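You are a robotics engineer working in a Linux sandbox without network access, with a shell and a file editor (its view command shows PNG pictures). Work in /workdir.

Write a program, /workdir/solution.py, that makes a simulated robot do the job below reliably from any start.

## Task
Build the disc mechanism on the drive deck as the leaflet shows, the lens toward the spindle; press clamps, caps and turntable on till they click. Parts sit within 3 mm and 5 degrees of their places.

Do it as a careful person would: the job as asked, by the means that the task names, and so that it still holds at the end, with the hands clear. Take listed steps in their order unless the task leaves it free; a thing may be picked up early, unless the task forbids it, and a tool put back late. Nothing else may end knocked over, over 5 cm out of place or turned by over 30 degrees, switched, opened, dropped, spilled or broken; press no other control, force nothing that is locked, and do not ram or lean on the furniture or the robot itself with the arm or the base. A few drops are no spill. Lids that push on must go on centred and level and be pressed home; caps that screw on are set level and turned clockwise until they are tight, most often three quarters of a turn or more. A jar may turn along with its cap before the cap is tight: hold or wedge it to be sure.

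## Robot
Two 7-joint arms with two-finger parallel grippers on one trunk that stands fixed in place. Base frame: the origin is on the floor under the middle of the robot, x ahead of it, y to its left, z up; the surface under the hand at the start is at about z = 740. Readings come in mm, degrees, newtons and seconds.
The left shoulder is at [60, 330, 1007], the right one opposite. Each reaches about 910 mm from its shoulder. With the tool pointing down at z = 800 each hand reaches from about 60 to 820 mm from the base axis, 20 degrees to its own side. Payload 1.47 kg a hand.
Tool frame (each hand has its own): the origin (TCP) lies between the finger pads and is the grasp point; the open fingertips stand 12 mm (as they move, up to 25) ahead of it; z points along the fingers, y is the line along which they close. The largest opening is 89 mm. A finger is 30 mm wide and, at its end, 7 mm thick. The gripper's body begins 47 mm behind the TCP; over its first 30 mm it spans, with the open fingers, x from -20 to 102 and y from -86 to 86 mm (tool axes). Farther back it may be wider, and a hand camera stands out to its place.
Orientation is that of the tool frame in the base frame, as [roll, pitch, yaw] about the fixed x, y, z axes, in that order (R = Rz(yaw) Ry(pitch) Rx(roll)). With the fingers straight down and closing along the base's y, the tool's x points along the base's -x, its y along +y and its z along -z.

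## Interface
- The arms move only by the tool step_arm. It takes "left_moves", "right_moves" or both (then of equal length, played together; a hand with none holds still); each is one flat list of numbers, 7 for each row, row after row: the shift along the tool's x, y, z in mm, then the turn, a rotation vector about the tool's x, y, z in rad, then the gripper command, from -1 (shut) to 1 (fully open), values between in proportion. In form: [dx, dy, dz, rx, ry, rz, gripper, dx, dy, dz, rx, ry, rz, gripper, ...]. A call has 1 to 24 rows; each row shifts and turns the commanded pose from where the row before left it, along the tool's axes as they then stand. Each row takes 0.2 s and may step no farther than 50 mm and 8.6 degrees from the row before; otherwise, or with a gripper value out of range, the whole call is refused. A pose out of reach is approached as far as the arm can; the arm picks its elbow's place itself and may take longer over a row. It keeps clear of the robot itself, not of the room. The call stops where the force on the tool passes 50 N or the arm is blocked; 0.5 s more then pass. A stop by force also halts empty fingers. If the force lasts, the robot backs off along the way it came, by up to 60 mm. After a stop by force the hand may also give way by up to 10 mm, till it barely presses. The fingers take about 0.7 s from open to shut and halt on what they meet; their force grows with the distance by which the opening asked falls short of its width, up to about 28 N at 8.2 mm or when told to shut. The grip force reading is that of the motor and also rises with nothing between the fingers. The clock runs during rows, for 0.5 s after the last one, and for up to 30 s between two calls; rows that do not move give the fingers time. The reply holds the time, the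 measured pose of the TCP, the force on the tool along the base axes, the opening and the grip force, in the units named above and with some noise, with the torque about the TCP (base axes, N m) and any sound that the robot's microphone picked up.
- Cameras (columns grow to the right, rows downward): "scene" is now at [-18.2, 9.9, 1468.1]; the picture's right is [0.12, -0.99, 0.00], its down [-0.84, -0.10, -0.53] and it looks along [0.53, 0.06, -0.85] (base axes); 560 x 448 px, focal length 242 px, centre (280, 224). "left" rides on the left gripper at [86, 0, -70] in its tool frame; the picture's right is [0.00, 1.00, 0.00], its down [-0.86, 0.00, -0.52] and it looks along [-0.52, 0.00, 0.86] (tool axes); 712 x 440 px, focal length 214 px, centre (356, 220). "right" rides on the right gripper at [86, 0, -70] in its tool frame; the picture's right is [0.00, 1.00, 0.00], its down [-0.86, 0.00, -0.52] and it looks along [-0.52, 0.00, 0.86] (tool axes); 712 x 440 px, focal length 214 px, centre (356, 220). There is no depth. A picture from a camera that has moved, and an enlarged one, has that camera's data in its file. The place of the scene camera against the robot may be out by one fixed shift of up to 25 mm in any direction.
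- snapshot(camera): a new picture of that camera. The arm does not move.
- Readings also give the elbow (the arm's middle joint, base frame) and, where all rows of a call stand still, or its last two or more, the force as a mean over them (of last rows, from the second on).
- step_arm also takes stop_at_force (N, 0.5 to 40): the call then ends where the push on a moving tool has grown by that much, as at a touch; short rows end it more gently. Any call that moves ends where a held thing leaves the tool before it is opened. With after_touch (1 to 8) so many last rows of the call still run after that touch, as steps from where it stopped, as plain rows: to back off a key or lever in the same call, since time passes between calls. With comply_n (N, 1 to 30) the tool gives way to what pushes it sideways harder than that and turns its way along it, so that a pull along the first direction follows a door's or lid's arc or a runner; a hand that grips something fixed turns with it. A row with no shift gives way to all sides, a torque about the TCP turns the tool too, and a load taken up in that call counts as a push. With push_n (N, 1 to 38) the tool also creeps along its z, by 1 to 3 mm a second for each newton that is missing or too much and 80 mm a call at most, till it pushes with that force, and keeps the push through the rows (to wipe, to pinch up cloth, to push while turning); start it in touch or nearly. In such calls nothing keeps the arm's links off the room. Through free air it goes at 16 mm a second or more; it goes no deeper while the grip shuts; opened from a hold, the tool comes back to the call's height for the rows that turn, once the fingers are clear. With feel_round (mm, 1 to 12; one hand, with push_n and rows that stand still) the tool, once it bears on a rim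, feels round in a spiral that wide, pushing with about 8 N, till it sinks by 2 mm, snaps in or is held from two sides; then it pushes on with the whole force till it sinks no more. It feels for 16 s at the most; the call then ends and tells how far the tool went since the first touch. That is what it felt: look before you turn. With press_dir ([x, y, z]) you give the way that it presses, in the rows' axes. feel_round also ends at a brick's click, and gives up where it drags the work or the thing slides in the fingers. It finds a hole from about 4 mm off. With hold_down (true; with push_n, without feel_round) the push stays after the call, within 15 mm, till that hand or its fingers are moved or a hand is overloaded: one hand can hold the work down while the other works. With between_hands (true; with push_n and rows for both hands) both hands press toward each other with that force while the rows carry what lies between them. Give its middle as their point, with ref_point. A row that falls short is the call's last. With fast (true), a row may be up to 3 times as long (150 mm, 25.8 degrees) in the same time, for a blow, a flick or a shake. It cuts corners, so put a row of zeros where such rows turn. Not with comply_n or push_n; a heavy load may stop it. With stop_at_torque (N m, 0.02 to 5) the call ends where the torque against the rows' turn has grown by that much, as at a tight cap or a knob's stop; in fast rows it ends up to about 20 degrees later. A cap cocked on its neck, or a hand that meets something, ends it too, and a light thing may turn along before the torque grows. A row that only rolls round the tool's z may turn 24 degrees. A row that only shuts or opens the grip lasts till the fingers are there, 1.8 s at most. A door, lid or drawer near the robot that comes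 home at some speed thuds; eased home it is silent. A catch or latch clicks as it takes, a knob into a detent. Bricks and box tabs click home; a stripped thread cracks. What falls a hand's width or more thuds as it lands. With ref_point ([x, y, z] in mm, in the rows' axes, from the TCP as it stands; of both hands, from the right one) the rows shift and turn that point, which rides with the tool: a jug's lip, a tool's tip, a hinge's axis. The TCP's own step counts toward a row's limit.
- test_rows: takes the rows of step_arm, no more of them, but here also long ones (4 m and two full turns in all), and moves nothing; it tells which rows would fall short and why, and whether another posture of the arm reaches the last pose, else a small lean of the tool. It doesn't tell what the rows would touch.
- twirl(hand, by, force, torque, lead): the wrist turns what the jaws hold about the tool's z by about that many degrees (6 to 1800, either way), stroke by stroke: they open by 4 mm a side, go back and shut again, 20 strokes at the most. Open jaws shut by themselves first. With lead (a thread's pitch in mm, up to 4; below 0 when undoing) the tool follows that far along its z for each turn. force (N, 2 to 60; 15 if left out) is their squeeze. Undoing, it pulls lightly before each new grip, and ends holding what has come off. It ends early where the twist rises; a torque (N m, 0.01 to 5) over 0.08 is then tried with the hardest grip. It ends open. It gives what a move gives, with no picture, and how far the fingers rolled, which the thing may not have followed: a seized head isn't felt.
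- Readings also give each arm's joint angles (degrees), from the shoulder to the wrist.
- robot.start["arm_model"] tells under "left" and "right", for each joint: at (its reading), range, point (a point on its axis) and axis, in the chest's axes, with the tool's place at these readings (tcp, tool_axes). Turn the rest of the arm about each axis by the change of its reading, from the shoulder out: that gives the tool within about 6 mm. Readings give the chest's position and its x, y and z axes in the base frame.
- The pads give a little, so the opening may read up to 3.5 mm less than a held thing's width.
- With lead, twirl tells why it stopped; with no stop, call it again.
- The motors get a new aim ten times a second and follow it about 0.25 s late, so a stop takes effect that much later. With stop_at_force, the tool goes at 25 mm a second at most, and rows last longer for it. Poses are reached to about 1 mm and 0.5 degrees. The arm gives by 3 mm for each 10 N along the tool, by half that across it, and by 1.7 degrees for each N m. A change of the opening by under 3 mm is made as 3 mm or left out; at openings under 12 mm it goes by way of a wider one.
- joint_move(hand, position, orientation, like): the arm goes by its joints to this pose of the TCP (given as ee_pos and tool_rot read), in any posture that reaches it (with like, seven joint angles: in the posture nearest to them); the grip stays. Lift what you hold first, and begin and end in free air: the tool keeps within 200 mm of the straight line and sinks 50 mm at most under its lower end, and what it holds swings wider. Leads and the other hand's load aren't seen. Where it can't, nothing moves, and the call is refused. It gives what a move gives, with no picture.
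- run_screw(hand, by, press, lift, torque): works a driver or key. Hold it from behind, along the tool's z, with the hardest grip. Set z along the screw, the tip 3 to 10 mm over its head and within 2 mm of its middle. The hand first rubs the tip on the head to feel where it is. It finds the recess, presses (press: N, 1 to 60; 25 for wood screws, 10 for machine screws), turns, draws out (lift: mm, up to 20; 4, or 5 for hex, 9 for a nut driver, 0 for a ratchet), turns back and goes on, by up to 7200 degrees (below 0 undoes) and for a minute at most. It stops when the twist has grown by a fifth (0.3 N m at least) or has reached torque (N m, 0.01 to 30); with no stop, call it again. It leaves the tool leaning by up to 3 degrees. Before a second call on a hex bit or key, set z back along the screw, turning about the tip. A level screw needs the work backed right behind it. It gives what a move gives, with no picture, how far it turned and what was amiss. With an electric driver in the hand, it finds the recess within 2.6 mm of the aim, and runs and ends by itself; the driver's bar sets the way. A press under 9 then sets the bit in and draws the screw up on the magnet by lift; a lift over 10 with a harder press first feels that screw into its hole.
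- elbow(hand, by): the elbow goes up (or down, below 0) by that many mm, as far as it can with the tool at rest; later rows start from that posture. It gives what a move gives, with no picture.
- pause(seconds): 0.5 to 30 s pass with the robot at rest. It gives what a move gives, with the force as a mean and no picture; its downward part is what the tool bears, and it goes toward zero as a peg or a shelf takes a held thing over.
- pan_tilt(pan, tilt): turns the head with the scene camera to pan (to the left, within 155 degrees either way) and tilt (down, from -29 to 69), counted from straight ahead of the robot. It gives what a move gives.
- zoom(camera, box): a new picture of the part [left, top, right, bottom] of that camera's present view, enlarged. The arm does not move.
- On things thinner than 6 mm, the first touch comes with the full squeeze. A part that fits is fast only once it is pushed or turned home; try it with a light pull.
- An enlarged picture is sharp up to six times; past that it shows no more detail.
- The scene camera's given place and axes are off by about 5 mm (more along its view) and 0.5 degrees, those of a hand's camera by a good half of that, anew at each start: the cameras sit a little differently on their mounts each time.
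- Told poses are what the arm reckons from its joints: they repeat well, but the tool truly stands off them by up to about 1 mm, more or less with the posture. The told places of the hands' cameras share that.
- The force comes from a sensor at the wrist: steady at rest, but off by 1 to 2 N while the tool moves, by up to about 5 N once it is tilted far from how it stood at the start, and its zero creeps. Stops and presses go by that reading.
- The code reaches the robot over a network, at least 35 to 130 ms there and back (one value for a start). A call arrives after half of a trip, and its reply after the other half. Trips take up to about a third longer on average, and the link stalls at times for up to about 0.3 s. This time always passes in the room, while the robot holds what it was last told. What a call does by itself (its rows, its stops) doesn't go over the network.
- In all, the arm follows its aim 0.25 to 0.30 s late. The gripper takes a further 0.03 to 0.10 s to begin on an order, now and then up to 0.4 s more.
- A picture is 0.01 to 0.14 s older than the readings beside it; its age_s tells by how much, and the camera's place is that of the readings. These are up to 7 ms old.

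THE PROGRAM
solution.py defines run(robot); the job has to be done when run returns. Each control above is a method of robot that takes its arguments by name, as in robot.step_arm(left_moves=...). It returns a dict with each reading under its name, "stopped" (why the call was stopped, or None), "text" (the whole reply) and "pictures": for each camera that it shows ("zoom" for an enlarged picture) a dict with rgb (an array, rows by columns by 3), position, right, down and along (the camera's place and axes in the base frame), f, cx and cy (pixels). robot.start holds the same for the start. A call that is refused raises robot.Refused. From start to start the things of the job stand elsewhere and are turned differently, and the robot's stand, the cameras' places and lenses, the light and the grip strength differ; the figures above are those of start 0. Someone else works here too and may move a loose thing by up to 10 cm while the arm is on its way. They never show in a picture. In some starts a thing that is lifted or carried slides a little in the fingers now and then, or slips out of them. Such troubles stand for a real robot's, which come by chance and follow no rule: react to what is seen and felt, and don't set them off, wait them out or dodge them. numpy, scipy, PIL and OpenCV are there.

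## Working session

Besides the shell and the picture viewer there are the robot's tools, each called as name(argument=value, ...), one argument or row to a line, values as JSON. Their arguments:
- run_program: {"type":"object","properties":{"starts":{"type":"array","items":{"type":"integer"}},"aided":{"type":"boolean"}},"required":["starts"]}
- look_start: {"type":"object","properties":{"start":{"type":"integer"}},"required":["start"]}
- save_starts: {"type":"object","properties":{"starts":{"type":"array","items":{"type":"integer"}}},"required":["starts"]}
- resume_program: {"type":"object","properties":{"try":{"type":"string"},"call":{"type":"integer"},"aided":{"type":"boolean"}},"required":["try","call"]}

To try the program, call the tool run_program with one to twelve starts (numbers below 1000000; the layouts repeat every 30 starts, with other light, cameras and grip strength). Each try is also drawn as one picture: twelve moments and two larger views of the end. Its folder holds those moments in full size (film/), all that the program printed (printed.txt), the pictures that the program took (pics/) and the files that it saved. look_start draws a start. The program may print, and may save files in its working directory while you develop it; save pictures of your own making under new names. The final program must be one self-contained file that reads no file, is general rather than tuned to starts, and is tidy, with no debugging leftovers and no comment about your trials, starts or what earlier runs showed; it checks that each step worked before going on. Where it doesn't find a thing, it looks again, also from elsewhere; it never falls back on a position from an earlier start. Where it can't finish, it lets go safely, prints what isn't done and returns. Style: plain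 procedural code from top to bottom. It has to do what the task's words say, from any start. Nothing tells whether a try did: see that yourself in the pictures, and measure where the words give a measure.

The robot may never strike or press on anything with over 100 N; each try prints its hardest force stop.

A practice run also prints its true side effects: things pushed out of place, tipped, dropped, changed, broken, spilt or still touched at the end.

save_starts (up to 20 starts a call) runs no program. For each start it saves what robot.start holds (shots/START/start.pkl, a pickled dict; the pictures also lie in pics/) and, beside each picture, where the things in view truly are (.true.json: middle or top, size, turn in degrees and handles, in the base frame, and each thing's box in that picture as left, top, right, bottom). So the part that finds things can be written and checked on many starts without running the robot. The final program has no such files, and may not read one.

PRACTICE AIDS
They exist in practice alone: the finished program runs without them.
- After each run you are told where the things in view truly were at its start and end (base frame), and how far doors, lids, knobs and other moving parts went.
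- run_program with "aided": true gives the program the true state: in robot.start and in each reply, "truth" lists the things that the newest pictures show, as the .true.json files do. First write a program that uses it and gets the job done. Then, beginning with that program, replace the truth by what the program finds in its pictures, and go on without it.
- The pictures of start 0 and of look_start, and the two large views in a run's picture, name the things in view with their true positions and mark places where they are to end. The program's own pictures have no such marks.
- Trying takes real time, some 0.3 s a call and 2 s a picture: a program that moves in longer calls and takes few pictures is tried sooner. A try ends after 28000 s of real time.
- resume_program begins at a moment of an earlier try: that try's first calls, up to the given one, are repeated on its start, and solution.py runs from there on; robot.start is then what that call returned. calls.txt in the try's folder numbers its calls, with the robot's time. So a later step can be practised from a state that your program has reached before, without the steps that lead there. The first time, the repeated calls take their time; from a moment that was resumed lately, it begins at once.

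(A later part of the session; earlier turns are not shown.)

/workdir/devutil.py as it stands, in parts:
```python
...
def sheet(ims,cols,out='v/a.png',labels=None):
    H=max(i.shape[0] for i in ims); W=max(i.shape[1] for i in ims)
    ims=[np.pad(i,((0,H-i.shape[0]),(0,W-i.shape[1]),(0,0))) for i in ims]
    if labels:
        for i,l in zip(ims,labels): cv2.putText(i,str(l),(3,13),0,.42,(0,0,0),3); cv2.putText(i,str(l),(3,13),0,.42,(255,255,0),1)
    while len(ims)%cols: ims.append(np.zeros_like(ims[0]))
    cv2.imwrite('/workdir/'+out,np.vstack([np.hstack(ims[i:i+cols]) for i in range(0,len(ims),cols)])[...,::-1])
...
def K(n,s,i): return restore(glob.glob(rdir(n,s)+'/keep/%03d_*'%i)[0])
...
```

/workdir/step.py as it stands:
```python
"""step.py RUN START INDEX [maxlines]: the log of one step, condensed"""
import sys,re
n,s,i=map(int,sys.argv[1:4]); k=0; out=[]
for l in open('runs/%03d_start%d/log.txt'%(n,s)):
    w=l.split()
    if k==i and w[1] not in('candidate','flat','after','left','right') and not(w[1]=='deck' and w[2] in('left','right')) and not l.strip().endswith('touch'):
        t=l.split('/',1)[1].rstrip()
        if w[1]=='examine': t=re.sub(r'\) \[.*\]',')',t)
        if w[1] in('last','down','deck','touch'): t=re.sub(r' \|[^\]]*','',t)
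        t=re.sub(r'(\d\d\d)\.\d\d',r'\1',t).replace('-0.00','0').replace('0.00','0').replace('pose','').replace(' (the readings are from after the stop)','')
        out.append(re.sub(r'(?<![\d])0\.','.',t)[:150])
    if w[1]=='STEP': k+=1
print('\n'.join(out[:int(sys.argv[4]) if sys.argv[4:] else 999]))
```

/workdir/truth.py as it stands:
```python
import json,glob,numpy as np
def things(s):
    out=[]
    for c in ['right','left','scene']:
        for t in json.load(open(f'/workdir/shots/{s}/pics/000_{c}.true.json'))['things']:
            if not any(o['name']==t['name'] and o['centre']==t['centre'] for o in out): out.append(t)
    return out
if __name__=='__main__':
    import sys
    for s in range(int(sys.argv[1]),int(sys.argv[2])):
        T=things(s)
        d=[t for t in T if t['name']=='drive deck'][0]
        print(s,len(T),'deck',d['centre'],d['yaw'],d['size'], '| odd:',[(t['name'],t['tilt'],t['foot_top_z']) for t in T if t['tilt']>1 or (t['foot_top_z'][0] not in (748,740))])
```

```bash
cd /workdir && python3 step.py 26 47 3 40 | cut -c1-200; python3 step.py 26 47 4 70 | cut -c1-200; grep "candidate rail" runs/026_start47/log.txt | head -8; cat devutil.py
```

```text
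c259/k39 examine rail 5.61 .61 1.00 ([696 -304 749] z[.89 .46 0] h27.2) 0
c259/k39 plan right 10.61 87 True ([696 -304 764] z[0 0 -1.00] h-62.6)
c263/k39 last look .94 [.16 .23 0]
c268/k40 down [.04 -.26 .85] [-.60 -.40 1.00]
c269/k40 bearing 7.70 [-.95 -.05 -5.10 | .13 .18 .21]
c271/k40 gripped 75.20 27.20 [-5.00 -2.00 14.20] [3.14 .44 5.25 | -.13 -.18 -.32]
c280/k41 examine rail 5.89 .40 1.00 ([695 -304 749] z[.89 .45 0] h-153.2) 0
c280/k41 examine rail 5.89 .40 1.00 ([695 -304 749] z[.89 .45 0] h-153.2) 1200
c280/k41 plan right 12.44 87 True ([695 -304 764] z[0 0 -1.00] h116.6)
c283/k41 last look .93 [.14 .49 0]
c288/k42 down [-.11 .07 .75] [.20 .10 .70]
c289/k42 bearing 7.90 [-.72 -.05 -5.10 | .13 -.04 0]
c291/k42 gripped 75.20 27.40 [-1.30 -.40 13.60] [2.39 .37 5.35 | -.18 -.31 .06]
c298/k42 deck .69 [-1.36 1.44 .01]
c303/k43 lowered [.44 -.32 -1.12 | .21 -.11 -.10] [-.20 -.50 1.40]
c308/k43 deck .70 [.20 -.33 .04]
c308/k44 rail .86 [.25 .25] .24 .08
c308/k44 STEP rail True
c314/k46 examine rail 5.68 .60 1.00 ([639 -211 756] z[.30 -.94 .17] h-72.0) 0
c314/k46 examine rail 6.30 .64 1.00 ([638 -208 755] z[.30 -.94 .17] h-132.0) 1200
c314/k46 plan right 4.64 12.50 True ([637 -205 774] z[.05 -.16 -.99] h107.6)
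c319/k46 last look .74 [.88 -.68 0]
c324/k47 down [.19 1.18 5.17] [-.80 0 -.20]
c331/k48 examine rail 4.89 .64 1.00 ([638 -207 756] z[.30 -.94 .18] h-72.0) 0
c331/k48 plan right 6.27 12.50 True ([636 -204 775] z[.06 -.18 -.98] h-72.3)
c335/k48 last look .78 [.49 -.15 0]
c338/k49 down [-.32 .60 4.36] [-.50 -.80 0]
c345/k50 examine rail 5.73 .59 1.00 ([639 -211 756] z[.30 -.94 .18] h-72.0) 0
c345/k50 examine rail 6.57 .64 1.00 ([638 -208 756] z[.30 -.94 .17] h-3.8) 1200
c345/k50 plan right 10.64 12.50 True ([637 -204 774] z[.05 -.17 -.98] h107.6)
c349/k50 last look .76 [.71 -.70 0]
c354/k51 down [-.87 .52 5.16] [-.50 .20 -.20]
c366/k52 examine rail 4.82 .68 1.00 ([638 -207 756] z[.30 -.94 .18] h-72.0) 0
c366/k52 plan right 12.26 12.50 True ([636 -204 775] z[.06 -.17 -.98] h-72.2)
c371/k52 last look .75 [.46 -.21 0]
c376/k53 down [.96 .52 4.54] [-.80 -.40 0]
c383/k54 examine rail 5.61 .59 1.00 ([639 -209 756] z[.30 -.94 .17] h-72.0) 0
c383/k54 plan right 16.64 12.50 True ([638 -206 774] z[.05 -.17 -.98] h107.6)
c387/k54 last look .76 [.02 1.02 0]
c392/k55 down [-.12 1.29 5.07] [-.50 0 -.30]
c399/k56 examine rail 4.79 .67 1.00 ([637 -207 756] z[.30 -.94 .18] h-72.0) 0
c399/k56 plan right 18.27 12.50 True ([636 -203 775] z[.06 -.17 -.98] h-72.3)
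c403/k56 last look .80 [.44 -.53 0]
c408/k57 down [.78 1.00 4.74] [-.30 -.60 -.30]
c415/k58 examine rail 5.67 .59 1.00 ([639 -210 756] z[.30 -.94 .17] h-72.0) 0
c415/k58 plan right 22.65 12.50 True ([638 -206 775] z[.05 -.17 -.98] h107.7)
c419/k58 last look .75 [-.05 1.17 0]
c424/k59 down [-.01 1.36 4.90] [-.50 -.50 0]
c436/k60 examine rail 4.76 .61 1.00 ([638 -206 755] z[.28 -.93 .22] h-74.9) 0
c436/k60 plan right 24.36 12.50 True ([636 -202 774] z[.06 -.21 -.98] h-73.1)
c441/k60 last look .74 [.21 -.07 0]
c446/k61 down [.06 1.00 5.64] [-.70 -.60 -.20]
c453/k62 examine rail 5.58 .58 1.00 ([640 -213 756] z[.30 -.94 .18] h-72.0) 0
c453/k62 examine rail 6.47 .62 1.00 ([638 -207 755] z[.30 -.94 .17] h-1.9) 1200
c453/k62 plan right 28.64 12.50 True ([637 -204 774] z[.05 -.16 -.98] h107.6)
c457/k62 last look .74 [.33 -.44 0]
c462/k63 down [.02 .41 5.47] [-.50 -.50 -.20]
c469/k64 examine rail 4.78 .67 1.00 ([637 -207 756] z[.30 -.94 .18] h-72.0) 0
c469/k64 plan right 30.26 12.50 True ([636 -203 775] z[.06 -.17 -.98] h-72.3)
c473/k64 last look .74 [.73 -.48 0]
c476/k65 down [-.35 .78 5.06] [-.30 .10 -.60]
c483/k66 examine rail 5.89 .61 1.00 ([638 -208 756] z[.30 -.94 .17] h-72.0) 0
c483/k66 plan right 34.64 12.50 True ([637 -204 775] z[.05 -.17 -.98] h107.6)
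c487/k66 last look .78 [.56 -.49 0]
c490/k67 down [-.15 .37 5.09] [-.80 .20 -.30]
c502/k68 examine rail 4.80 .68 1.00 ([638 -207 756] z[.30 -.94 .18] h-72.0) 0
c502/k68 plan right 36.27 12.50 True ([636 -203 775] z[.06 -.17 -.98] h-72.3)
c507/k68 last look .75 [.52 -.43 0]
c510/k69 down [-.06 1.54 4.77] [-.30 .10 -.50]
c517/k70 examine rail 5.71 .58 1.00 ([640 -212 756] z[.30 -.94 .17] h-72.0) 0
c517/k70 examine rail 6.63 .63 1.00 ([638 -207 755] z[.30 -.94 .17] h-131.4) 1200
c517/k70 plan right 40.64 12.50 True ([637 -204 774] z[.05 -.17 -.98] h107.6)
c521/k70 last look .74 [.47 -.70 0]
c526/k71 down [.16 .68 5.23] [-.10 0 -1.00]
c533/k72 examine rail 4.69 .67 1.00 ([638 -207 756] z[.30 -.94 .18] h-72.0) 0
c533/k72 plan left 38.83 12.50 False ([628 -177 773] z[.06 -.17 -.98] h-72.2)
c541/k72 last look .71 [1.10 -.77 0]
c546/k73 down [-.91 .50 .31] [.90 -.60 1.10]
c551/k73 bearing 6.30 [1.12 -1.63 -4.65 | -.06 .09 .25]
c552/k73   !call 552 step_arm stopped in row 2 (left hand): the held thing left the tool
c552/k73 gripped 0 19.80 [.50 .70 2.70] [-.21 .30 2.01 | -.11 -.24 -.02]
c586/k82 searched rail ([637 -210 757] z[.30 -.93 .21] h-72.0)
c592/k83 examine rail 5.78 .63 1.00 ([638 -208 755] z[.31 -.94 .18] h-72.0) 0
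c592/k83 plan right 42.25 12.50 True ([637 -204 774] z[.05 -.17 -.98] h-71.9)
c597/k83 last look .81 [.17 .39 0]
c602/k84 down [.06 1.15 5.20] [-.50 0 -.60]
c614/k85 examine rail 5.92 .60 1.00 ([639 -209 756] z[.31 -.94 .18] h-72.0) 0
c614/k85 plan right 46.65 12.50 True ([638 -206 775] z[.05 -.17 -.98] h108.1)
393/c82/k8 candidate rail 6.74 pose([696.80 -305.53 749.90] z[0.89 0.45 0.00] h27.0) False
393/c82/k8 candidate rail 5.65 pose([637.80 -209.34 757.66] z[0.30 -0.93 0.21] h-72.0) False
393/c82/k8 candidate rail 2.83 pose([734.99 -497.06 741.90] z[-0.84 0.54 0.00] h147.0) False
393/c82/k8 candidate rail 2.69 pose([669.15 -488.40 741.90] z[0.54 0.84 0.00] h57.0) False
393/c82/k8 candidate rail 1.41 pose([782.18 -206.71 741.90] z[0.05 1.00 0.00] h87.0) False
393/c82/k8 candidate rail 1.19 pose([767.77 43.05 741.90] z[0.05 1.00 0.00] h87.0) False
393/c82/k8 candidate rail 0.33 pose([463.53 -403.49 749.90] z[0.67 0.74 0.00] h48.0) False
1444/c567/k77 candidate rail 2.61 pose([366.32 424.49 741.90] z[0.10 0.99 0.00] h84.0) False
import json,glob,cv2,numpy as np,pickle,sys,os,time,types
def loadpic(f):
    d=json.load(open(f[:-4]+'.json'))
    d={k:(np.array(v) if isinstance(v,list) else v) for k,v in d.items()}
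    d['rgb']=cv2.imread(f)[...,::-1].copy(); return d
def source():
    return ''.join(open(f).read() for f in sorted(glob.glob('/workdir/src/[a-z]_*.py')))
def load(g):
    for f in sorted(glob.glob('/workdir/src/[a-z]_*.py')): exec(compile(open(f).read(),f,'exec'),g)
load(globals())
def overlay(view,items,gain=1.0,reach=None,crop=None,size=None):
    im=np.clip(view.rgb.astype('f4')*gain,0,255).astype('u1').copy(); allp=[]
    for model,frame in items:
        e=edges_in_view(view,model,frame)
        if len(e)<1: continue
        px,_=project(view,place(frame,e[:,:3])); allp.append(px)
        q=match_edges(view,e,frame,reach)[3] if reach else np.ones(len(e))
        for p,w in zip(px,q): cv2.circle(im,(int(round(p[0]*16)),int(round(p[1]*16))),14,(255,0,255) if w<.4 else (0,255,0),-1,cv2.LINE_AA,4)
    if crop and allp:
        p=np.vstack(allp); c=(p.min(0)+p.max(0))/2; h=(p.max(0)-p.min(0)).max()/2*crop+4
        s=size/(2*h); im=cv2.warpAffine(im,np.array([[s,0,size/2-s*c[0]],[0,s,size/2-s*c[1]]]),(size,size),flags=cv2.INTER_AREA if s<1 else cv2.INTER_CUBIC)
    elif crop: im=cv2.resize(im,(size,size))
    return im
def sheet(ims,cols,out='v/a.png',labels=None):
    H=max(i.shape[0] for i in ims); W=max(i.shape[1] for i in ims)
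    ims=[np.pad(i,((0,H-i.shape[0]),(0,W-i.shape[1]),(0,0))) for i in ims]
    if labels:
        for i,l in zip(ims,labels): cv2.putText(i,str(l),(3,13),0,.42,(0,0,0),3); cv2.putText(i,str(l),(3,13),0,.42,(255,255,0),1)
    while len(ims)%cols: ims.append(np.zeros_like(ims[0]))
    cv2.imwrite('/workdir/'+out,np.vstack([np.hstack(ims[i:i+cols]) for i in range(0,len(ims),cols)])[...,::-1])
def edge_report(model,pairs,reaches=(1.,.6,.4,.25,.2),minq=.35):
    """per-edge offsets from (view, frame) pairs"""
    for e in edge_list(model.solids,model.marks,model.spacing):
        if len(e)<2: continue
        rnd=abs(e[0,3:]@e[-1,3:])<.9999
        c=e[:,:3].mean(0)
        if rnd: B=np.stack([np.tile(X,(len(e),1)),np.tile(Y,(len(e),1)),np.tile(Z,(len(e),1)),unit(e[:,:3]-c)],2)
        else: B=np.tile(np.eye(3)[None],(len(e),1,1))
        vis=[]
        for v,f in pairs:
            eye=place(inverse(f),v.camera[:3,3])
            vis.append((cast(model,eye,e[:,:3]-eye).min(1)>1)&in_sight(v,place(f,e[:,:3])))
        x=np.zeros(B.shape[2]); Q=[]
        for r in reaches:
            N=np.eye(len(x))*.3; b=-x*.02; Q=[]
            for (v,f),m in zip(pairs,vis):
                if m.sum()<2: continue
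                e2=e[m].copy(); e2[:,:3]+=B[m]@x
                P,n,d,q=match_edges(v,e2,f,r); J=np.einsum('ni,nij->nj',n@f[:3,:3],B[m])
                N+=J.T@(J*q[:,None]); b+=J.T@(q*d); Q.append(q)
            x+=np.linalg.solve(N,b)
        if Q and np.concatenate(Q).mean()>minq and len(np.concatenate(Q))>6:
            if rnd: r=np.linalg.norm(e[0,:3]-c); print('circ',np.r_[c,r].round(1),'->',(np.r_[c,r]+x).round(2),'q%.2f'%np.concatenate(Q).mean())
            else: print('line','xyz'[np.abs(e[0,3:]).argmax()],c.round(1),'->',(c+x).round(2),'q%.2f'%np.concatenate(Q).mean())
def alledges(m,eye): return np.vstack([m.edges,outline(m,eye)])
def param_fit(build,P,groups,reaches=(1.,.8,.6,.5,.4,.3,.25,.2,.15,.15),fixed=(),soft=1.0):
    """groups: list of dict(views, frame, known). P: dict of params"""
    names=[k for k in P if k not in fixed]; P=dict(P); n=len(names)
    for r in reaches:
        M=build(SimpleNamespace(**P)); Ms=[build(SimpleNamespace(**{**P,k:P[k]+1e-5})) for k in names]
        N=np.eye(n+6*len(groups)); N[:n,:n]*=soft/r**2; b=np.zeros(len(N)); Q=[]
        for gi,g in enumerate(groups):
            f=g['frame']; sl=slice(n+6*gi,n+6*gi+6); N[sl,sl]=firmness(4*r,20*r)+g['known'][1]; b[sl]=g['known'][1]@offset(g['known'][0],f)
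            for v in g['views']:
                eye=place(inverse(f),v.camera[:3,3]); e=alledges(M,eye)
                m=(cast(M,eye,e[:,:3]-eye).min(1)>1)&in_sight(v,place(f,e[:,:3]))&(np.abs((unit(e[:,:3]-eye)*e[:,3:]).sum(1))<.96)
                if m.sum()<4: continue
                pts,nr,d,q=match_edges(v,e[m],f,r); nl=nr@f[:3,:3]
                J=np.zeros((m.sum(),len(N)))
                for j,M2 in enumerate(Ms):
                    e2=alledges(M2,eye)
                    if e2.shape==e.shape:
                        dd=(e2[m,:3]-e[m,:3])/1e-5; dd[np.abs(dd).max(1)>50]=0; J[:,j]=(dd*nl).sum(1)
                J[:,sl]=np.c_[nr,np.cross(pts-f[:3,3],nr)]
                w=q/(.25+r)**2; N+=J.T@(J*w[:,None]); b+=J.T@(w*d); Q.append(q)
        x=np.linalg.solve(N,b)
        for j,k in enumerate(names): P[k]+=x[j]
        for gi,g in enumerate(groups): g['frame']=nudged(g['frame'],x[n+6*gi:n+6*gi+6])
    print(' '.join(f'{k}={P[k]:.2f}' for k in P),'| q %.2f'%np.concatenate(Q).mean())
    return P,build(SimpleNamespace(**P))
def note(*a): pass
def keep(*a,**k): pass
def restore(f):
    d=pickle.load(open(f,'rb'))
    for v in d['views']: v.rgb=cv2.imdecode(v.rgb,1)
    vars(cell).update(d['state'])
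    if 'leads' not in d['state']: cell.leads={k:[] for k in SHAPES}
    for p in getattr(cell,'parts',[]): vars(p).setdefault('faint',0)
    return d
def rundir(n): return glob.glob('/workdir/runs/%03d_*'%n)[0]
def kept(n,i): return restore(glob.glob(rundir(n)+'/keep/%03d_*'%i)[0])
def rdir(n,s=None): return glob.glob('/workdir/runs/%03d_start%s'%(n,'*' if s is None else s))[0]
def keeps(n,s=None,tag='*'): return sorted(glob.glob(rdir(n,s)+'/keep/*_%s.pkl'%tag))
def K(n,s,i): return restore(glob.glob(rdir(n,s)+'/keep/%03d_*'%i)[0])
def ray(v,px,frame=np.eye(4)):
    c=inverse(frame)@v.camera; return c[:3,3],unit(c[:3,:3]@np.r_[(np.array(px)-v.centre)/v.f,1])
def tri(rays):
    A=sum(np.eye(3)-np.outer(d,d) for o,d in rays); b=sum((np.eye(3)-np.outer(d,d))@o for o,d in rays); p=np.linalg.solve(A,b)
    return p.round(1),[round(np.linalg.norm(np.cross(p-o,d)),1) for o,d in rays]
KIND={'silver spindle motor':'spindle motor','gold gear motor':'gear motor','large cream gear':'cream gear','white gear':'white gear','orange gear':'orange gear','small blue gear':'blue gear','steel guide rail':'rail','laser pickup':'pickup','red gear cap':'cap','green rail clamp':'clamp','black turntable':'turntable'}
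from truth import things as true_things
TILES={2:11,**{s:12 for s in (7,8,10,11,13,15,16,17,18)}}
def tiles(s,n=None):
    vs=[]
    for f in keeps(n or TILES[s],s):
        if f.endswith('step.pkl'): break
        if f.endswith('tile.pkl'): vs+=restore(f)['views']
    return vs

def surveyed(n,s):
    c='/workdir/v/leaf_%d_%d.npy'%(n,s)
    if not os.path.exists(c):
        ov=restore(keeps(n,s,'overview')[0])['views']; find_mat(ov); find_leaflet(ov); np.save(c,cell.leaflet)
    vs=[hiding(v,[(DECK_BLOCK,cell.deck)]) for v in tiles(s,n)]
    cell.mat=fit(vs,MAT_TOP,cell.mat,(6,4,3,2,1.5,1,.7),lying_flat(cell.mat))[0]
    fit_leaflet(vs,np.load(c))
    cell.leads={k:[] for k in SHAPES}; cell.blanks={k:[] for k in SHAPES}
    return vs
```

```bash
cd /workdir && grep -n "" runs/026_start47/log.txt | sed -n '/c314\/k46 plan/,/c338\/k49/p' | cut -c1-330; sed -n 315,326p runs/026_start47/calls.txt | cut -c1-250; grep -n "candidate pickup" runs/026_start44/log.txt | head -12; python3 step.py 26 44 4 60 | cut -c1-160
cat > /tmp/v1.py <<'EOF'
import sys; sys.path.insert(0,'/workdir')
from devutil import *
ims=[]
for i in (71,73):
    d=K(26,44,i)
    for v in d['views']: ims.append(v.rgb)
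d=K(26,47,46)
for v in d['views']: ims.append(v.rgb)
sheet(ims,2)
EOF
python3 /tmp/v1.py
```

```text
156:940/c314/k46 plan right 4.64 12.50 True pose([637.33 -205.00 774.83] z[0.05 -0.16 -0.99] h107.6)
157:947/c319/k46 last look 0.74 [0.88 -0.68 -0.00 | 0.05 0.03 0.07]
158:952/c324/k47   !call 324 step_arm stopped in row 4 (right hand): touch 
159:952/c324/k47 down [0.19 1.18 5.17 | -0.34 -0.00 -0.42] [-0.80 0.00 -0.20]
160:962/c331/k48 examine rail 4.89 0.64 1.00 pose([638.01 -207.51 756.65] z[0.30 -0.94 0.18] h-72.0) [-0.38 0.49 -1.01 | 1.36 0.37 -0.30] 0
161:962/c331/k48 plan right 6.27 12.50 True pose([636.93 -204.15 775.54] z[0.06 -0.18 -0.98] h-72.3)
162:966/c335/k48 last look 0.78 [0.49 -0.15 -0.00 | -0.11 -0.00 0.17]
163:971/c338/k49   !call 338 step_arm stopped in row 4 (right hand): touch 
315 442.4 s step_arm
316 443.6 s joint_move
317 444.4 s step_arm
318 445.5 s pause
319 445.6 s zoom
320 446.4 s step_arm
321 447.2 s step_arm
322 448.2 s step_arm
323 449.0 s step_arm
324 450.6 s step_arm
325 451.6 s step_arm
326 456.0 s joint_move
52:344/c82/k8 candidate pickup 8.19 pose([507.61 -401.98 748.00] z[0.00 0.00 1.00] h112.0) False
53:344/c82/k8 candidate pickup 2.00 pose([430.70 -358.60 761.60] z[-0.77 0.64 -0.00] h140.0) False
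54:344/c82/k8 candidate pickup 1.75 pose([496.30 -402.42 748.00] z[0.00 0.00 1.00] h120.0) True
55:344/c82/k8 candidate pickup 1.18 pose([651.18 242.35 748.00] z[0.00 0.00 1.00] h136.0) True
56:344/c82/k8 candidate pickup 0.94 pose([428.83 -341.22 748.00] z[0.00 0.00 1.00] h-48.0) True
57:344/c82/k8 candidate pickup 0.73 pose([496.70 -379.22 748.00] z[0.00 0.00 1.00] h-56.0) False
270:1430/c543/k74 candidate pickup 1.71 pose([354.09 -102.32 740.00] z[0.00 0.00 1.00] h-88.0) False
271:1430/c543/k74 candidate pickup 1.42 pose([355.57 -133.65 740.00] z[0.00 0.00 1.00] h0.0) False
272:1430/c543/k74 candidate pickup 1.27 pose([352.42 -83.43 740.00] z[0.00 0.00 1.00] h0.0) False
273:1430/c543/k74 candidate pickup 1.14 pose([390.89 -151.96 745.91] z[-0.37 -0.01 0.93] h88.3) False
274:1430/c543/k74 candidate pickup 0.95 pose([384.34 -28.17 748.57] z[-0.54 -0.02 0.84] h95.4) False
275:1430/c543/k74 candidate pickup 0.82 pose([386.45 -72.43 745.90] z[-0.37 -0.01 0.93] h95.7) False
c239/k36 examine rail .50 .07 1.00 ([588 -315 750] z[.34 .94 -.01] h-110.4) 0
c239/k36 examine rail .50 .07 1.00 ([588 -315 750] z[.34 .94 -.01] h-110.4) 1200
c244/k37 searched rail ([366 -203 741] z[.10 .99 0] h84.0)
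c250/k38 examine rail 2.69 .20 1.00 ([364 -197 742] z[.01 1.00 0] h-90.0) 0
c250/k38 examine rail 2.69 .20 1.00 ([364 -197 742] z[.01 1.00 0] h-90.0) 1200
c254/k39 searched rail ([354 -74.54 741] z[.05 1.00 0] h87.0)
c260/k40 examine rail 2.87 .23 1.00 ([356 -89.46 741] z[.01 1.00 -.03] h-91.8) 0
c260/k40 examine rail 2.87 .23 1.00 ([356 -89.46 741] z[.01 1.00 -.03] h-91.8) 1200
c264/k41 searched rail ([370 -275 741] z[.05 1.00 0] h87.0)
c274/k42 examine rail 2.70 .21 1.00 ([369 -281 740] z[.02 1.00 .02] h88.1) 0
c274/k42 examine rail 2.70 .21 1.00 ([369 -281 740] z[.02 1.00 .02] h88.1) 1200
c278/k43 searched rail ([360 -142 741] z[.05 1.00 0] h87.0)
c284/k44 examine rail 3.46 .27 1.00 ([359 -137 741] z[.01 1.00 -.04] h-91.5) 0
c284/k44 examine rail 3.46 .27 1.00 ([359 -137 741] z[.01 1.00 -.04] h-91.5) 1200
c288/k45 searched rail ([357 -108 741] z[.05 1.00 0] h87.0)
c294/k46 examine rail 3.21 .24 1.00 ([358 -116 741] z[.01 1.00 -.04] h-91.6) 0
c294/k46 examine rail 3.21 .24 1.00 ([358 -116 741] z[.01 1.00 -.04] h-91.6) 1200
c298/k47 searched rail ([372 -306 741] z[.05 1.00 0] h87.0)
c304/k48 examine rail 2.82 .22 1.00 ([371 -316 740] z[.03 1.00 .04] h87.7) 0
c304/k48 examine rail 2.82 .22 1.00 ([371 -316 740] z[.03 1.00 .04] h87.7) 1200
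c308/k49 searched rail ([513 -357 749] z[-.31 .95 0] h108.0)
c318/k50 examine rail 4.14 .40 1.00 ([514 -364 749] z[-.27 .96 -.05] h-74.7) 0
c318/k50 examine rail 4.14 .40 1.00 ([514 -364 749] z[-.27 .96 -.05] h-74.7) 1200
c318/k50 plan right 13.96 12.50 True ([514 -364 772] z[0 0 -1.00] h-73.9)
c323/k50 last look .56 [-.56 -.88 0]
c326/k51 down [.05 -.06 .68] [-.90 .30 3.10]
c328/k51 bearing 5.00 [-.63 .02 -2.24 | .10 .03 .28]
c329/k51 gripped 4.10 25.60 [.30 1.00 3.50] [.15 .34 .28 | .06 -.19 -.16]
c336/k51 deck .66 [.09 -.21 .05]
c341/k52 lowered [1.36 -.33 -.47 | -.06 -.52 .17] [2.20 .80 3.90]
c346/k52 deck .67 [.13 .11 .21]
c346/k53 rail .55 [.25 0] .34 .18
c346/k53 STEP rail True
```

View /workdir/v/a.png

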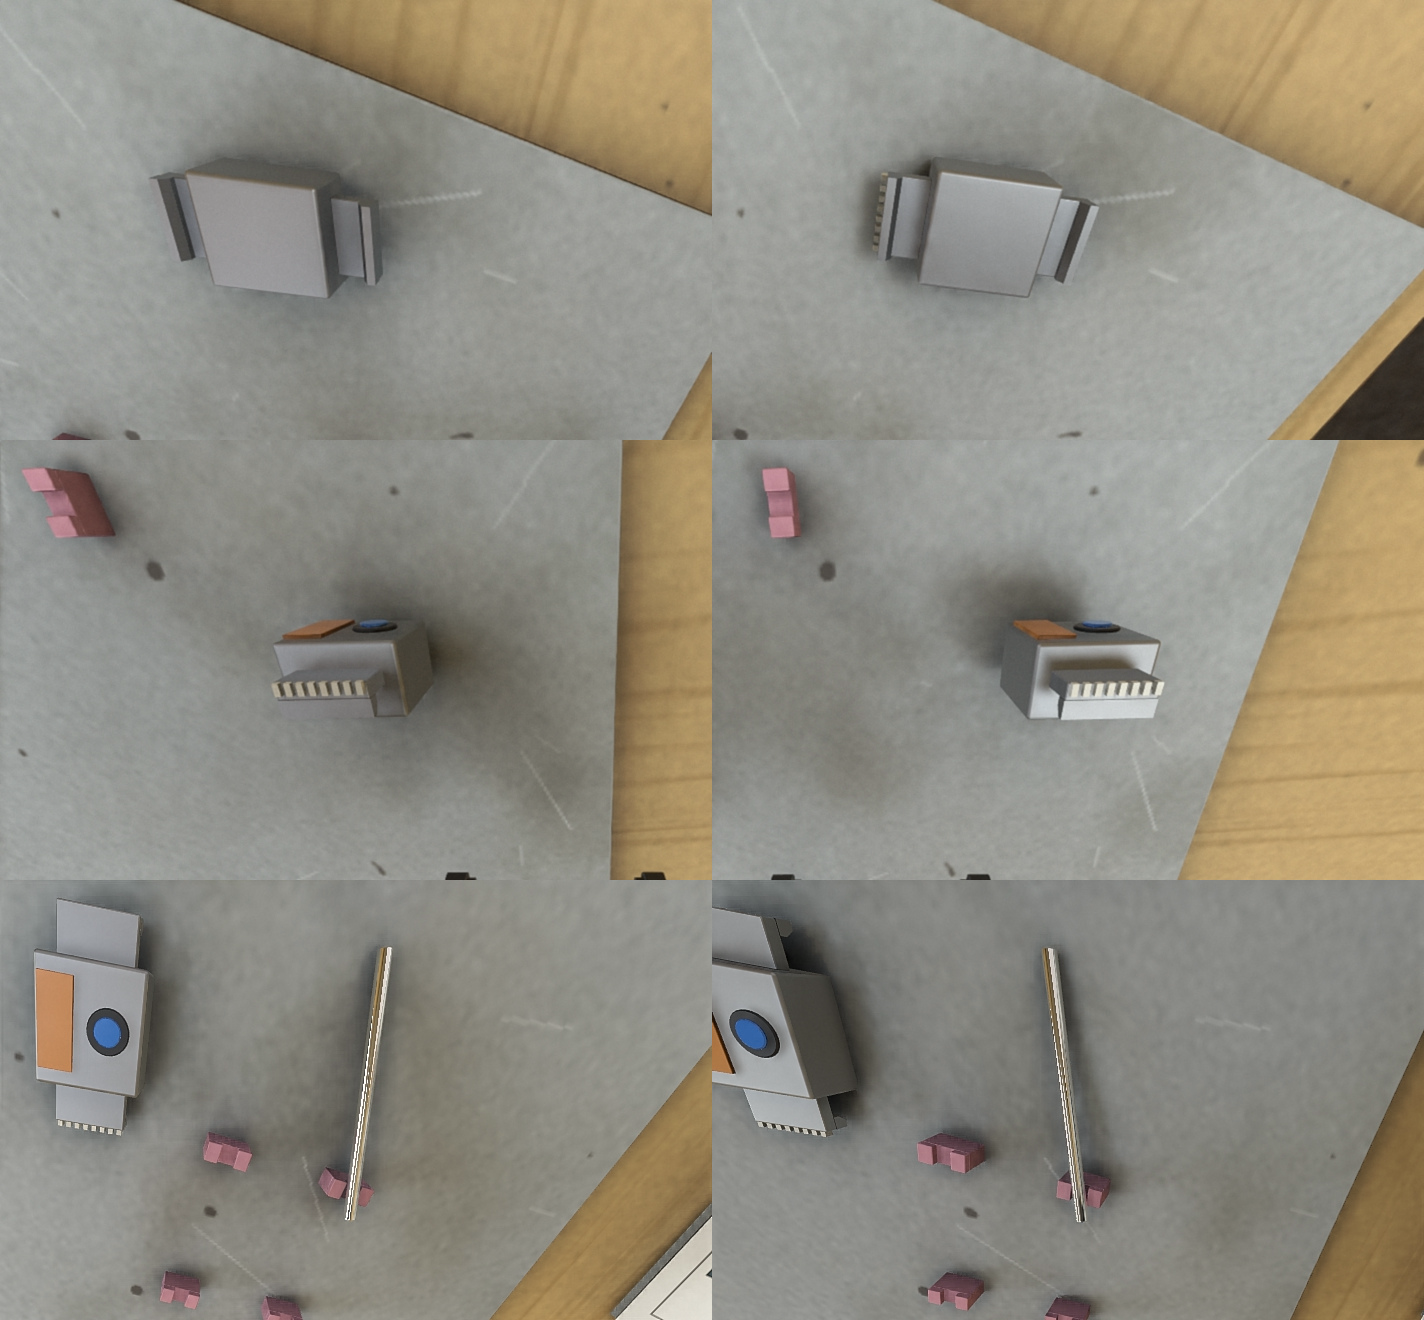

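```bash
cd /workdir && for r in 020 024; do echo == $r; grep -A7 "examine rail.*pose(\[63[0-9]\.[0-9]* -2[01]" runs/${r}_start17/log.txt | head -12 | cut -c1-200; done; echo; for f in runs/02[456]_*/log.txt; do grep -B1 " down \[" $f | grep -A1 "touch" | grep " down " | sed "s|^|${f:5:11} |"; done | awk '{print $1,$2,$4,$5,$6,$11,$12,$13}' | grep -v start47 | head -70
cat > /tmp/v1.py <<'EOF'
import sys; sys.path.insert(0,'/workdir')
from devutil import *
ims=[];lab=[]
for s,i in ((44,36),(44,49),(44,50),(44,51),(47,47),(47,49)):
    d=K(26,s,i)
    ims.append(d['views'][0].rgb); lab.append('%d k%d %s'%(s,i,d['tag']))
sheet(ims,2,labels=lab)
EOF
python3 /tmp/v1.py
```

```text
== 020
448/c229/k38 examine rail 6.14 0.49 1.00 pose([639.52 -213.92 757.03] z[0.31 -0.93 0.19] h-72.0) [0.35 -0.55 -0.63 | 0.81 0.31 0.24] 0
450/c229/k38 examine rail 6.67 0.53 1.00 pose([638.12 -210.41 755.61] z[0.30 -0.94 0.18] h-23.6) [-0.18 0.35 -0.79 | -0.09 -0.02 0.05] 1200
451/c229/k38 plan right 14.77 12.50 True pose([632.68 -208.04 777.53] z[0.24 -0.10 -0.97] h107.9)
458/c234/k38 last look 0.70 [0.42 -0.48 -0.00 | 0.05 0.04 0.13]
462/c239/k39 down [0.10 -0.48 0.27 | 0.02 0.10 -0.49] [-0.10 0.20 -0.30]
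464/c240/k39 gripped 4.10 25.50 [-0.10 0.20 -0.40]
478/c246/k39 in hand [0.08 0.08] [-0.99 0.00 0.00 | 0.00 0.02 0.00]
480/c246/k40 set down pose([477.39 71.03 772.78] z[-0.00 -0.00 -1.00] h45.0) [43.88 35.25 0.00 101.50 0.00 43.25 -1.14]
491/c250/k40   !call 250 step_arm stopped in row 6 (right hand): touch 
== 024
627/c227/k36 examine rail 6.22 0.46 1.00 pose([639.30 -212.83 756.74] z[0.30 -0.93 0.19] h-72.0) [-0.05 0.16 -0.92 | 1.18 0.39 0.05] 0
630/c227/k36 examine rail 6.66 0.57 1.00 pose([638.35 -210.47 755.74] z[0.30 -0.94 0.17] h-133.0) [-0.16 0.01 -1.01 | -0.04 0.00 0.08] 1200
630/c227/k36 plan right 4.64 12.50 True pose([637.33 -207.29 774.67] z[0.05 -0.17 -0.98] h107.8)
636/c232/k36 last look 0.70 [0.20 -0.16 -0.00 | 0.09 0.05 0.11]
640/c235/k37 down [0.37 -0.15 1.24 | 0.21 -0.04 -0.34] [0.10 0.80 2.10]
647/c237/k37 bearing 5.80 [-0.16 -0.87 -3.42 | 0.03 0.01 0.06]
670/c238/k37 gripped 4.10 10.70 [-2.20 0.40 5.70] [-0.13 -0.95 0.64 | -0.01 -0.00 -0.35]
683/c244/k37 in hand [1 1] [-4.46 0.00 0.00 | -0.00 -17.15 -0.32]
684/c246/k38 deck 0.65 [0.09 -0.48 -0.32 | -0.04 -0.02 0.02]

024_start31 702/c266/k41 [-0.39 -0.70 1.44 [0.00 0.00 -0.10]
024_start33 1323/c709/k108 [-0.27 0.78 -0.19 [0.00 0.20 1.50]
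025_start30 744/c299/k46 [0.06 -0.31 1.08 [-0.20 -0.30 0.60]
025_start38 465/c135/k18 [0.00 0.18 0.16 [0.20 0.50 0.20]
026_start48 893/c373/k53 [0.46 0.05 8.67 [-0.30 0.30 1.00]
```

View /workdir/v/a.png

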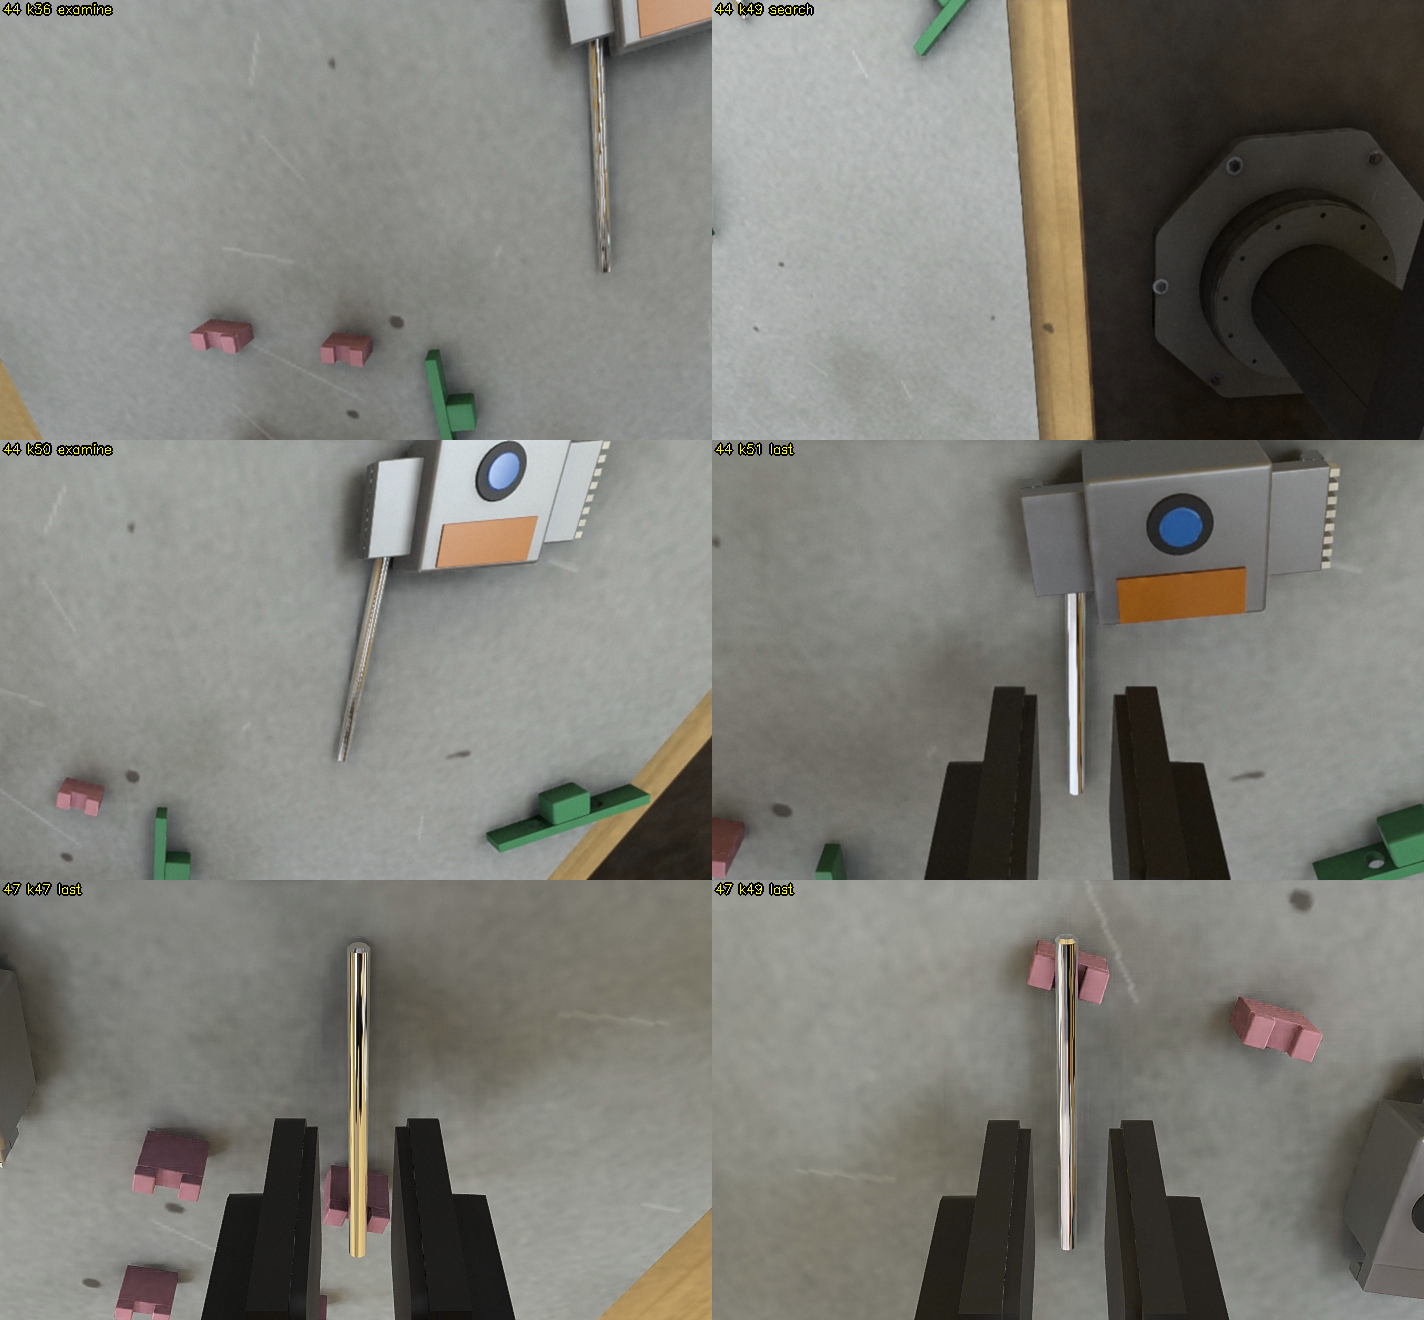

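```bash
cd /workdir
python3 step.py 26 47 1 30 | cut -c1-150; echo; python3 step.py 26 43 5 18 | cut -c1-170; echo;  python3 step.py 26 48 6 14 | cut -c1-170; echo; python3 step.py 26 65 13 50 | grep -v pressing | cut -c1-170; grep "candidate rail" runs/026_start44/log.txt | sed -n '/c244/p' | cut -c1-130
```

```text
c125/k17 examine gear motor 7.98 .78 .84 ([583 -289 747] z[0 0 1.00] h-.0) 0
c125/k17 plan right 6.85 36 True ([583 -289 780] z[0 0 -1.00] h-15.0)
c129/k17 last look .86 [.34 -.17 -.01]
c134/k18 down [-.19 .21 .53] [-.10 -.30 -.20]
c136/k18 gripped 23.70 26.00 [.50 -.60 -.30] [.11 .11 .63 | .32 .02 -.10]
c142/k18 in hand [.78 .78] [-1.03 .07 .27 | -.02 .38 0]
c144/k19 deck .69 [-.89 .29 -.40]
c149/k20 lowered [.75 .22 4.40 | .01 -.44 -.48] [-.20 -.40 -.70]
c150/k20   !call 150 step_arm stopped in row 5 (right hand): it sank and bears again, or is held from two sides the right tool went since the first to
c151/k20 felt [-.95 -.38 2.80 | .78 -1.32 -.17]
c154/k20 in hand [.80 .80] [-.19 .05 -.01 | -.02 .11 0]
c156/k21 deck .68 [-.02 .11 -.27]
c161/k22 lowered [.07 .10 3.51 | .26 .10 -.13] [.10 -.20 -.60]
c162/k22   !call 162 step_arm None the right tool went since the first touch: [-1.3, .7, -.1]
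c163/k22 felt [-1.13 .90 2.71 | -.22 -.37 -2.13]
c166/k22 in hand [.80 .80] [-.15 -.18 .20 | -.01 .07 0]
c168/k23 deck .73 [-2.23 3.93 -.37]
c170/k24 lowered [-.03 .37 2.36 | -.01 .12 -.01] [-.40 -.10 -.60]
c171/k24   !call 171 step_arm None the right tool went since the first touch: [-.4, -4.8, .0]
c172/k24 felt [-.23 -4.73 2.36 | .14 -.36 1.89]
c173/k24 set down ([488 83.81 781] z[0 0 -1.00] h45.0) [43.99 37.16 0 96.54 0 46.30 -1.02]
c177/k24 touch [.11 .09 -.37] [.30 -.10 -.30]
c189/k25 examine gear motor 6.85 .81 .68 ([489 81.70 748] z[0 0 1.00] h.0) 0
c189/k25 plan left 6.59 36 True ([489 81.71 780] z[0 0 -1.00] h-30.0)
c193/k25 last look .91 [.07 .10 0]
c195/k26 down [.25 -.21 -.70] [.80 .20 -.40]
c197/k26 gripped 23.90 24.90 [.80 .30 -.40] [.35 -.11 0 | 0 0 .10]
c203/k26 in hand [.80 .80] [-.16 .19 -.30 | -.01 -.15 0]
c205/k27 deck .69 [.80 -4.10 .25]
c210/k28 lowered [-.09 -.26 -.37 | -.04 .17 -.19] [-.60 1.10 2.50]

c261/k41 examine clamp 6.87 .79 .95 ([256 -398 752] z[.72 -.69 .01] h-25.7) 0
c261/k41 plan right 28.99 62 False ([257 -399 775] z[-.36 .34 -.87] h-43.6)
c266/k41 last look .95 [.01 .06 -.01]
c271/k42 down [.11 -.21 .12] [.40 0 .10]
c273/k42 gripped 50.20 27.10 [.30 -.30 .40] [.11 -.21 .22 | .07 .07 .08]
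c274/k42 set down ([329 -400 771] z[.02 -.08 -1.00] h-75.0) [-14.12 -11.13 0 169 -13.01 19.78 73.02]
c278/k42 touch [.78 -.13 .75] [.50 -.20 .10]
c287/k43 examine clamp 6.73 .76 .97 ([333 -414 753] z[.25 -.97 0] h-38.6) 0
c287/k43 plan right 24.06 62 False ([336 -427 771] z[0 0 -1.00] h-75.5)
c290/k43 last look .94 [.20 .02 -.01]
c295/k44 down [-.33 .47 -.71] [.40 -.20 .10]
c297/k44 gripped 50.20 27.40 [.30 0 .20] [.47 .27 -.61 | 0 0 -.14]
c298/k44 set down ([387 -433 771] z[-.22 .84 -.50] h105.0) [-38.51 35.28 0 114 31.10 85.12 -162]
c300/k44   !refused joint_move it found no way there; nothing moved
c304/k44 touch [.19 -.01 .77] [.50 -.50 .10]
c314/k45 examine clamp 7.99 .72 .99 ([385 -424 748] z[0 0 1.00] h104.7) 0
c314/k45 plan right 5.12 21 True ([385 -424 778] z[0 0 -1.00] h14.7)
c318/k45 last look .94 [.14 .15 0]

c356/k50 examine clamp 6.21 .56 .96 ([541 -346 753] z[.97 -.17 -.17] h163.3) 0
c356/k50 plan right 25.72 62 False ([554 -349 772] z[0 .02 -1.00] h-10.3)
c360/k50 last look .06 [.12 .14 0]
c366/k52 examine clamp .05 .19 .23 ([569 -364 752] z[-.98 .21 .03] h-176.0) 0
c366/k52 examine clamp 3.86 .59 .65 ([562 -397 756] z[-.98 .18 .02] h85.5) 1200
c366/k52 plan right 37.77 26 False ([558 -385 774] z[-.02 0 -1.00] h79.3)
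c371/k52 last look .71 [.10 .05 0]
c373/k53 down [.46 .05 8.67] [-.30 .30 1.00]
c380/k54 examine clamp 6.89 .74 .95 ([558 -396 752] z[.98 -.18 .01] h-23.9) 0
c380/k54 plan right 29.72 62 False ([571 -398 771] z[0 0 -1.00] h-10.6)
c384/k54 last look .92 [-.05 0 -.01]
c388/k55 down [-.64 .05 -1.12] [-.30 .10 .20]
c390/k55 gripped 50 27.20 [-.30 .20 2.90] [-.04 -.45 .08 | .04 .20 -.02]
c391/k55 set down ([583 -391 771] z[-.43 .75 -.50] h120.0) [-22.51 69.52 0 51.57 33.95 109 -146]

c808/k113 examine cap 7.73 .67 .92 ([584 281 747] z[.01 0 1.00] h-.0) 0
c808/k113 plan left 10.07 25 True ([588 281 777] z[.17 0 -.98] h.0)
c812/k113 last look .92 [-.25 -.51 0]
c815/k114 down [.42 -.36 -.09] [0 -.40 .40]
c817/k114 gripped 12.80 24.50 [.20 -.50 .20] [.52 -.36 .11 | -.20 .10 -.03]
c820/k114   !call 820 joint_move stopped (left hand): the held thing left the tool
c820/k114 no way to the seat
c820/k114 LOST ([692 96.20 869] z[.17 -.05 -.98] h-15.7)
c826/k115 examine cap -3.78 .03 0 ([672 112 759] z[-.03 -.02 -1.00] h-.0) 0
c826/k115 examine cap 0 .03 .01 ([660 131 752] z[.98 -.03 .20] h-67.3) 1200
c831/k116 searched cap ([690 43.98 748] z[0 0 1.00] h.0)
c839/k117 examine cap 5.12 .29 .82 ([690 41.94 747] z[.02 -.03 1.00] h.0) 0
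c839/k117 examine cap 6.57 .63 .91 ([696 42.19 755] z[-.99 -.11 -.01] h-83.0) 1200
c839/k117 no plan
c852/k118 examine cap 5.76 .28 .89 ([690 42.86 748] z[.11 -.07 .99] h.2) 0
c852/k118 examine cap 6.67 .60 .90 ([696 42.58 754] z[-1.00 -.08 -.01] h-84.6) 1200
c852/k118 no plan
c858/k119 examine cap 5.89 .35 .90 ([690 42.89 748] z[.04 -.10 .99] h.1) 0
c858/k119 examine cap 6.69 .60 .92 ([696 42.75 754] z[-1.00 -.09 -.01] h91.1) 1200
c858/k119 no plan
c864/k120 examine cap 5.68 .35 .89 ([690 43.23 748] z[.05 -.13 .99] h.2) 0
c864/k120 examine cap 6.68 .34 .89 ([686 40.96 758] z[.82 .19 -.54] h-89.3) 1200
c864/k120 plan left 49.80 25.00 False ([703 45.09 778] z[0 0 -1.00] h13.2)
c869/k120 last look .46 [.18 -.14 0]
c873/k121 down [-.58 -.05 -.73] [.40 -.60 .40]
c874/k121   !call 874 step_arm stopped in row 2 (left hand): the held thing left the tool
c875/k121 gripped 12.00 27.80 [.50 1.80 .40] [-.18 .35 .27 | .12 -.07 -.12]
c876/k121 set down ([586 113 779] z[.84 -.22 -.50] h-15.0) [28.03 44.54 0 135 13.06 -59.84 -.04]
c880/k121 touch [-.16 -.04 -.44] [.40 -.30 -.10]
c892/k122 examine cap 7.70 .57 .87 ([597 110 759] z[.02 -.02 -1.00] h.0) 0
c892/k122 plan right 42.10 25.00 False ([604 114 774] z[0 0 -1.00] h30.0)
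c897/k122 last look .92 [.08 -.38 0]
c902/k123 down [-.53 .30 .47] [0 .90 -.10]
c904/k123 gripped 12.80 23.90 [.10 1.00 0] [-.43 .20 .47 | 0 0 0]
c905/k123 set down ([512 136 773] z[.61 .61 -.50] h45.0) [46.48 50.44 0 118 1.69 -49.41 -.37]
c909/k123 touch [-.30 .12 1.03] [.50 1.30 .30]
c923/k124 examine cap 6.51 .57 .92 ([517 138 753] z[.69 .73 0] h128.0) 0
c923/k124 plan right 23.90 25.00 False ([527 147 774] z[0 0 -1.00] h46.8)
c928/k124 last look .94 [-.08 -.37 0]
c933/k125 down [.36 -.42 -.23] [.20 1.10 .20]
c935/k125 gripped 12.80 27.80 [.20 1.00 -.10] [.36 -.42 -.33 | -.35 -.08 -.16]
c936/k125 set down ([511 126 773] z[.61 .61 -.50] h45.0) [45.50 49.85 0 120 .57 -50.56 -.12]
c940/k125 touch [.02 -.25 1.10] [.30 1.30 .30]
c951/k126 examine cap 8.06 .41 .93 ([518 132 747] z[-.01 .01 1.00] h.0) 0
c951/k126 plan right 4.53 25 True ([518 132 775] z[0 0 -1.00] h45.0)
c954/k126 last look .92 [.10 -.33 0]
c959/k127 down [.25 .63 .64] [.20 1.10 .40]
c961/k127 gripped 12.80 27.90 [.30 1.10 .30] [.15 .53 .34 | 0 -.14 .20]
c967/k127 in hand [.90 .90] [-.48 .07 .07 | 0 -.26 0]
c969/k128 deck .59 [-.36 -1.35 .15]
696/c244/k37 candidate rail 3.42 pose([366.39 -203.54 741.90] z[0.10 0.99 0.00] h84.0) False
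696/c244/k37 candidate rail 3.21 pose([360.97 -117.50 741.90] z[0.10 0.99 0.00] h84.0) False
696/c244/k37 candidate rail 2.91 pose([358.56 -85.21 741.90] z[0.10 0.99 0.00] h84.0) False
696/c244/k37 candidate rail 2.74 pose([517.09 -367.86 749.90] z[-0.16 0.99 0.00] h99.0) False
696/c244/k37 candidate rail 0.96 pose([750.51 -208.51 741.90] z[0.10 0.99 0.00] h84.0) False
696/c244/k37 candidate rail 0.82 pose([561.15 -268.39 749.90] z[-0.21 0.98 0.00] h102.0) False
696/c244/k37 candidate rail 0.15 pose([428.31 -323.79 749.90] z[-0.10 0.99 0.00] h96.0) True
```

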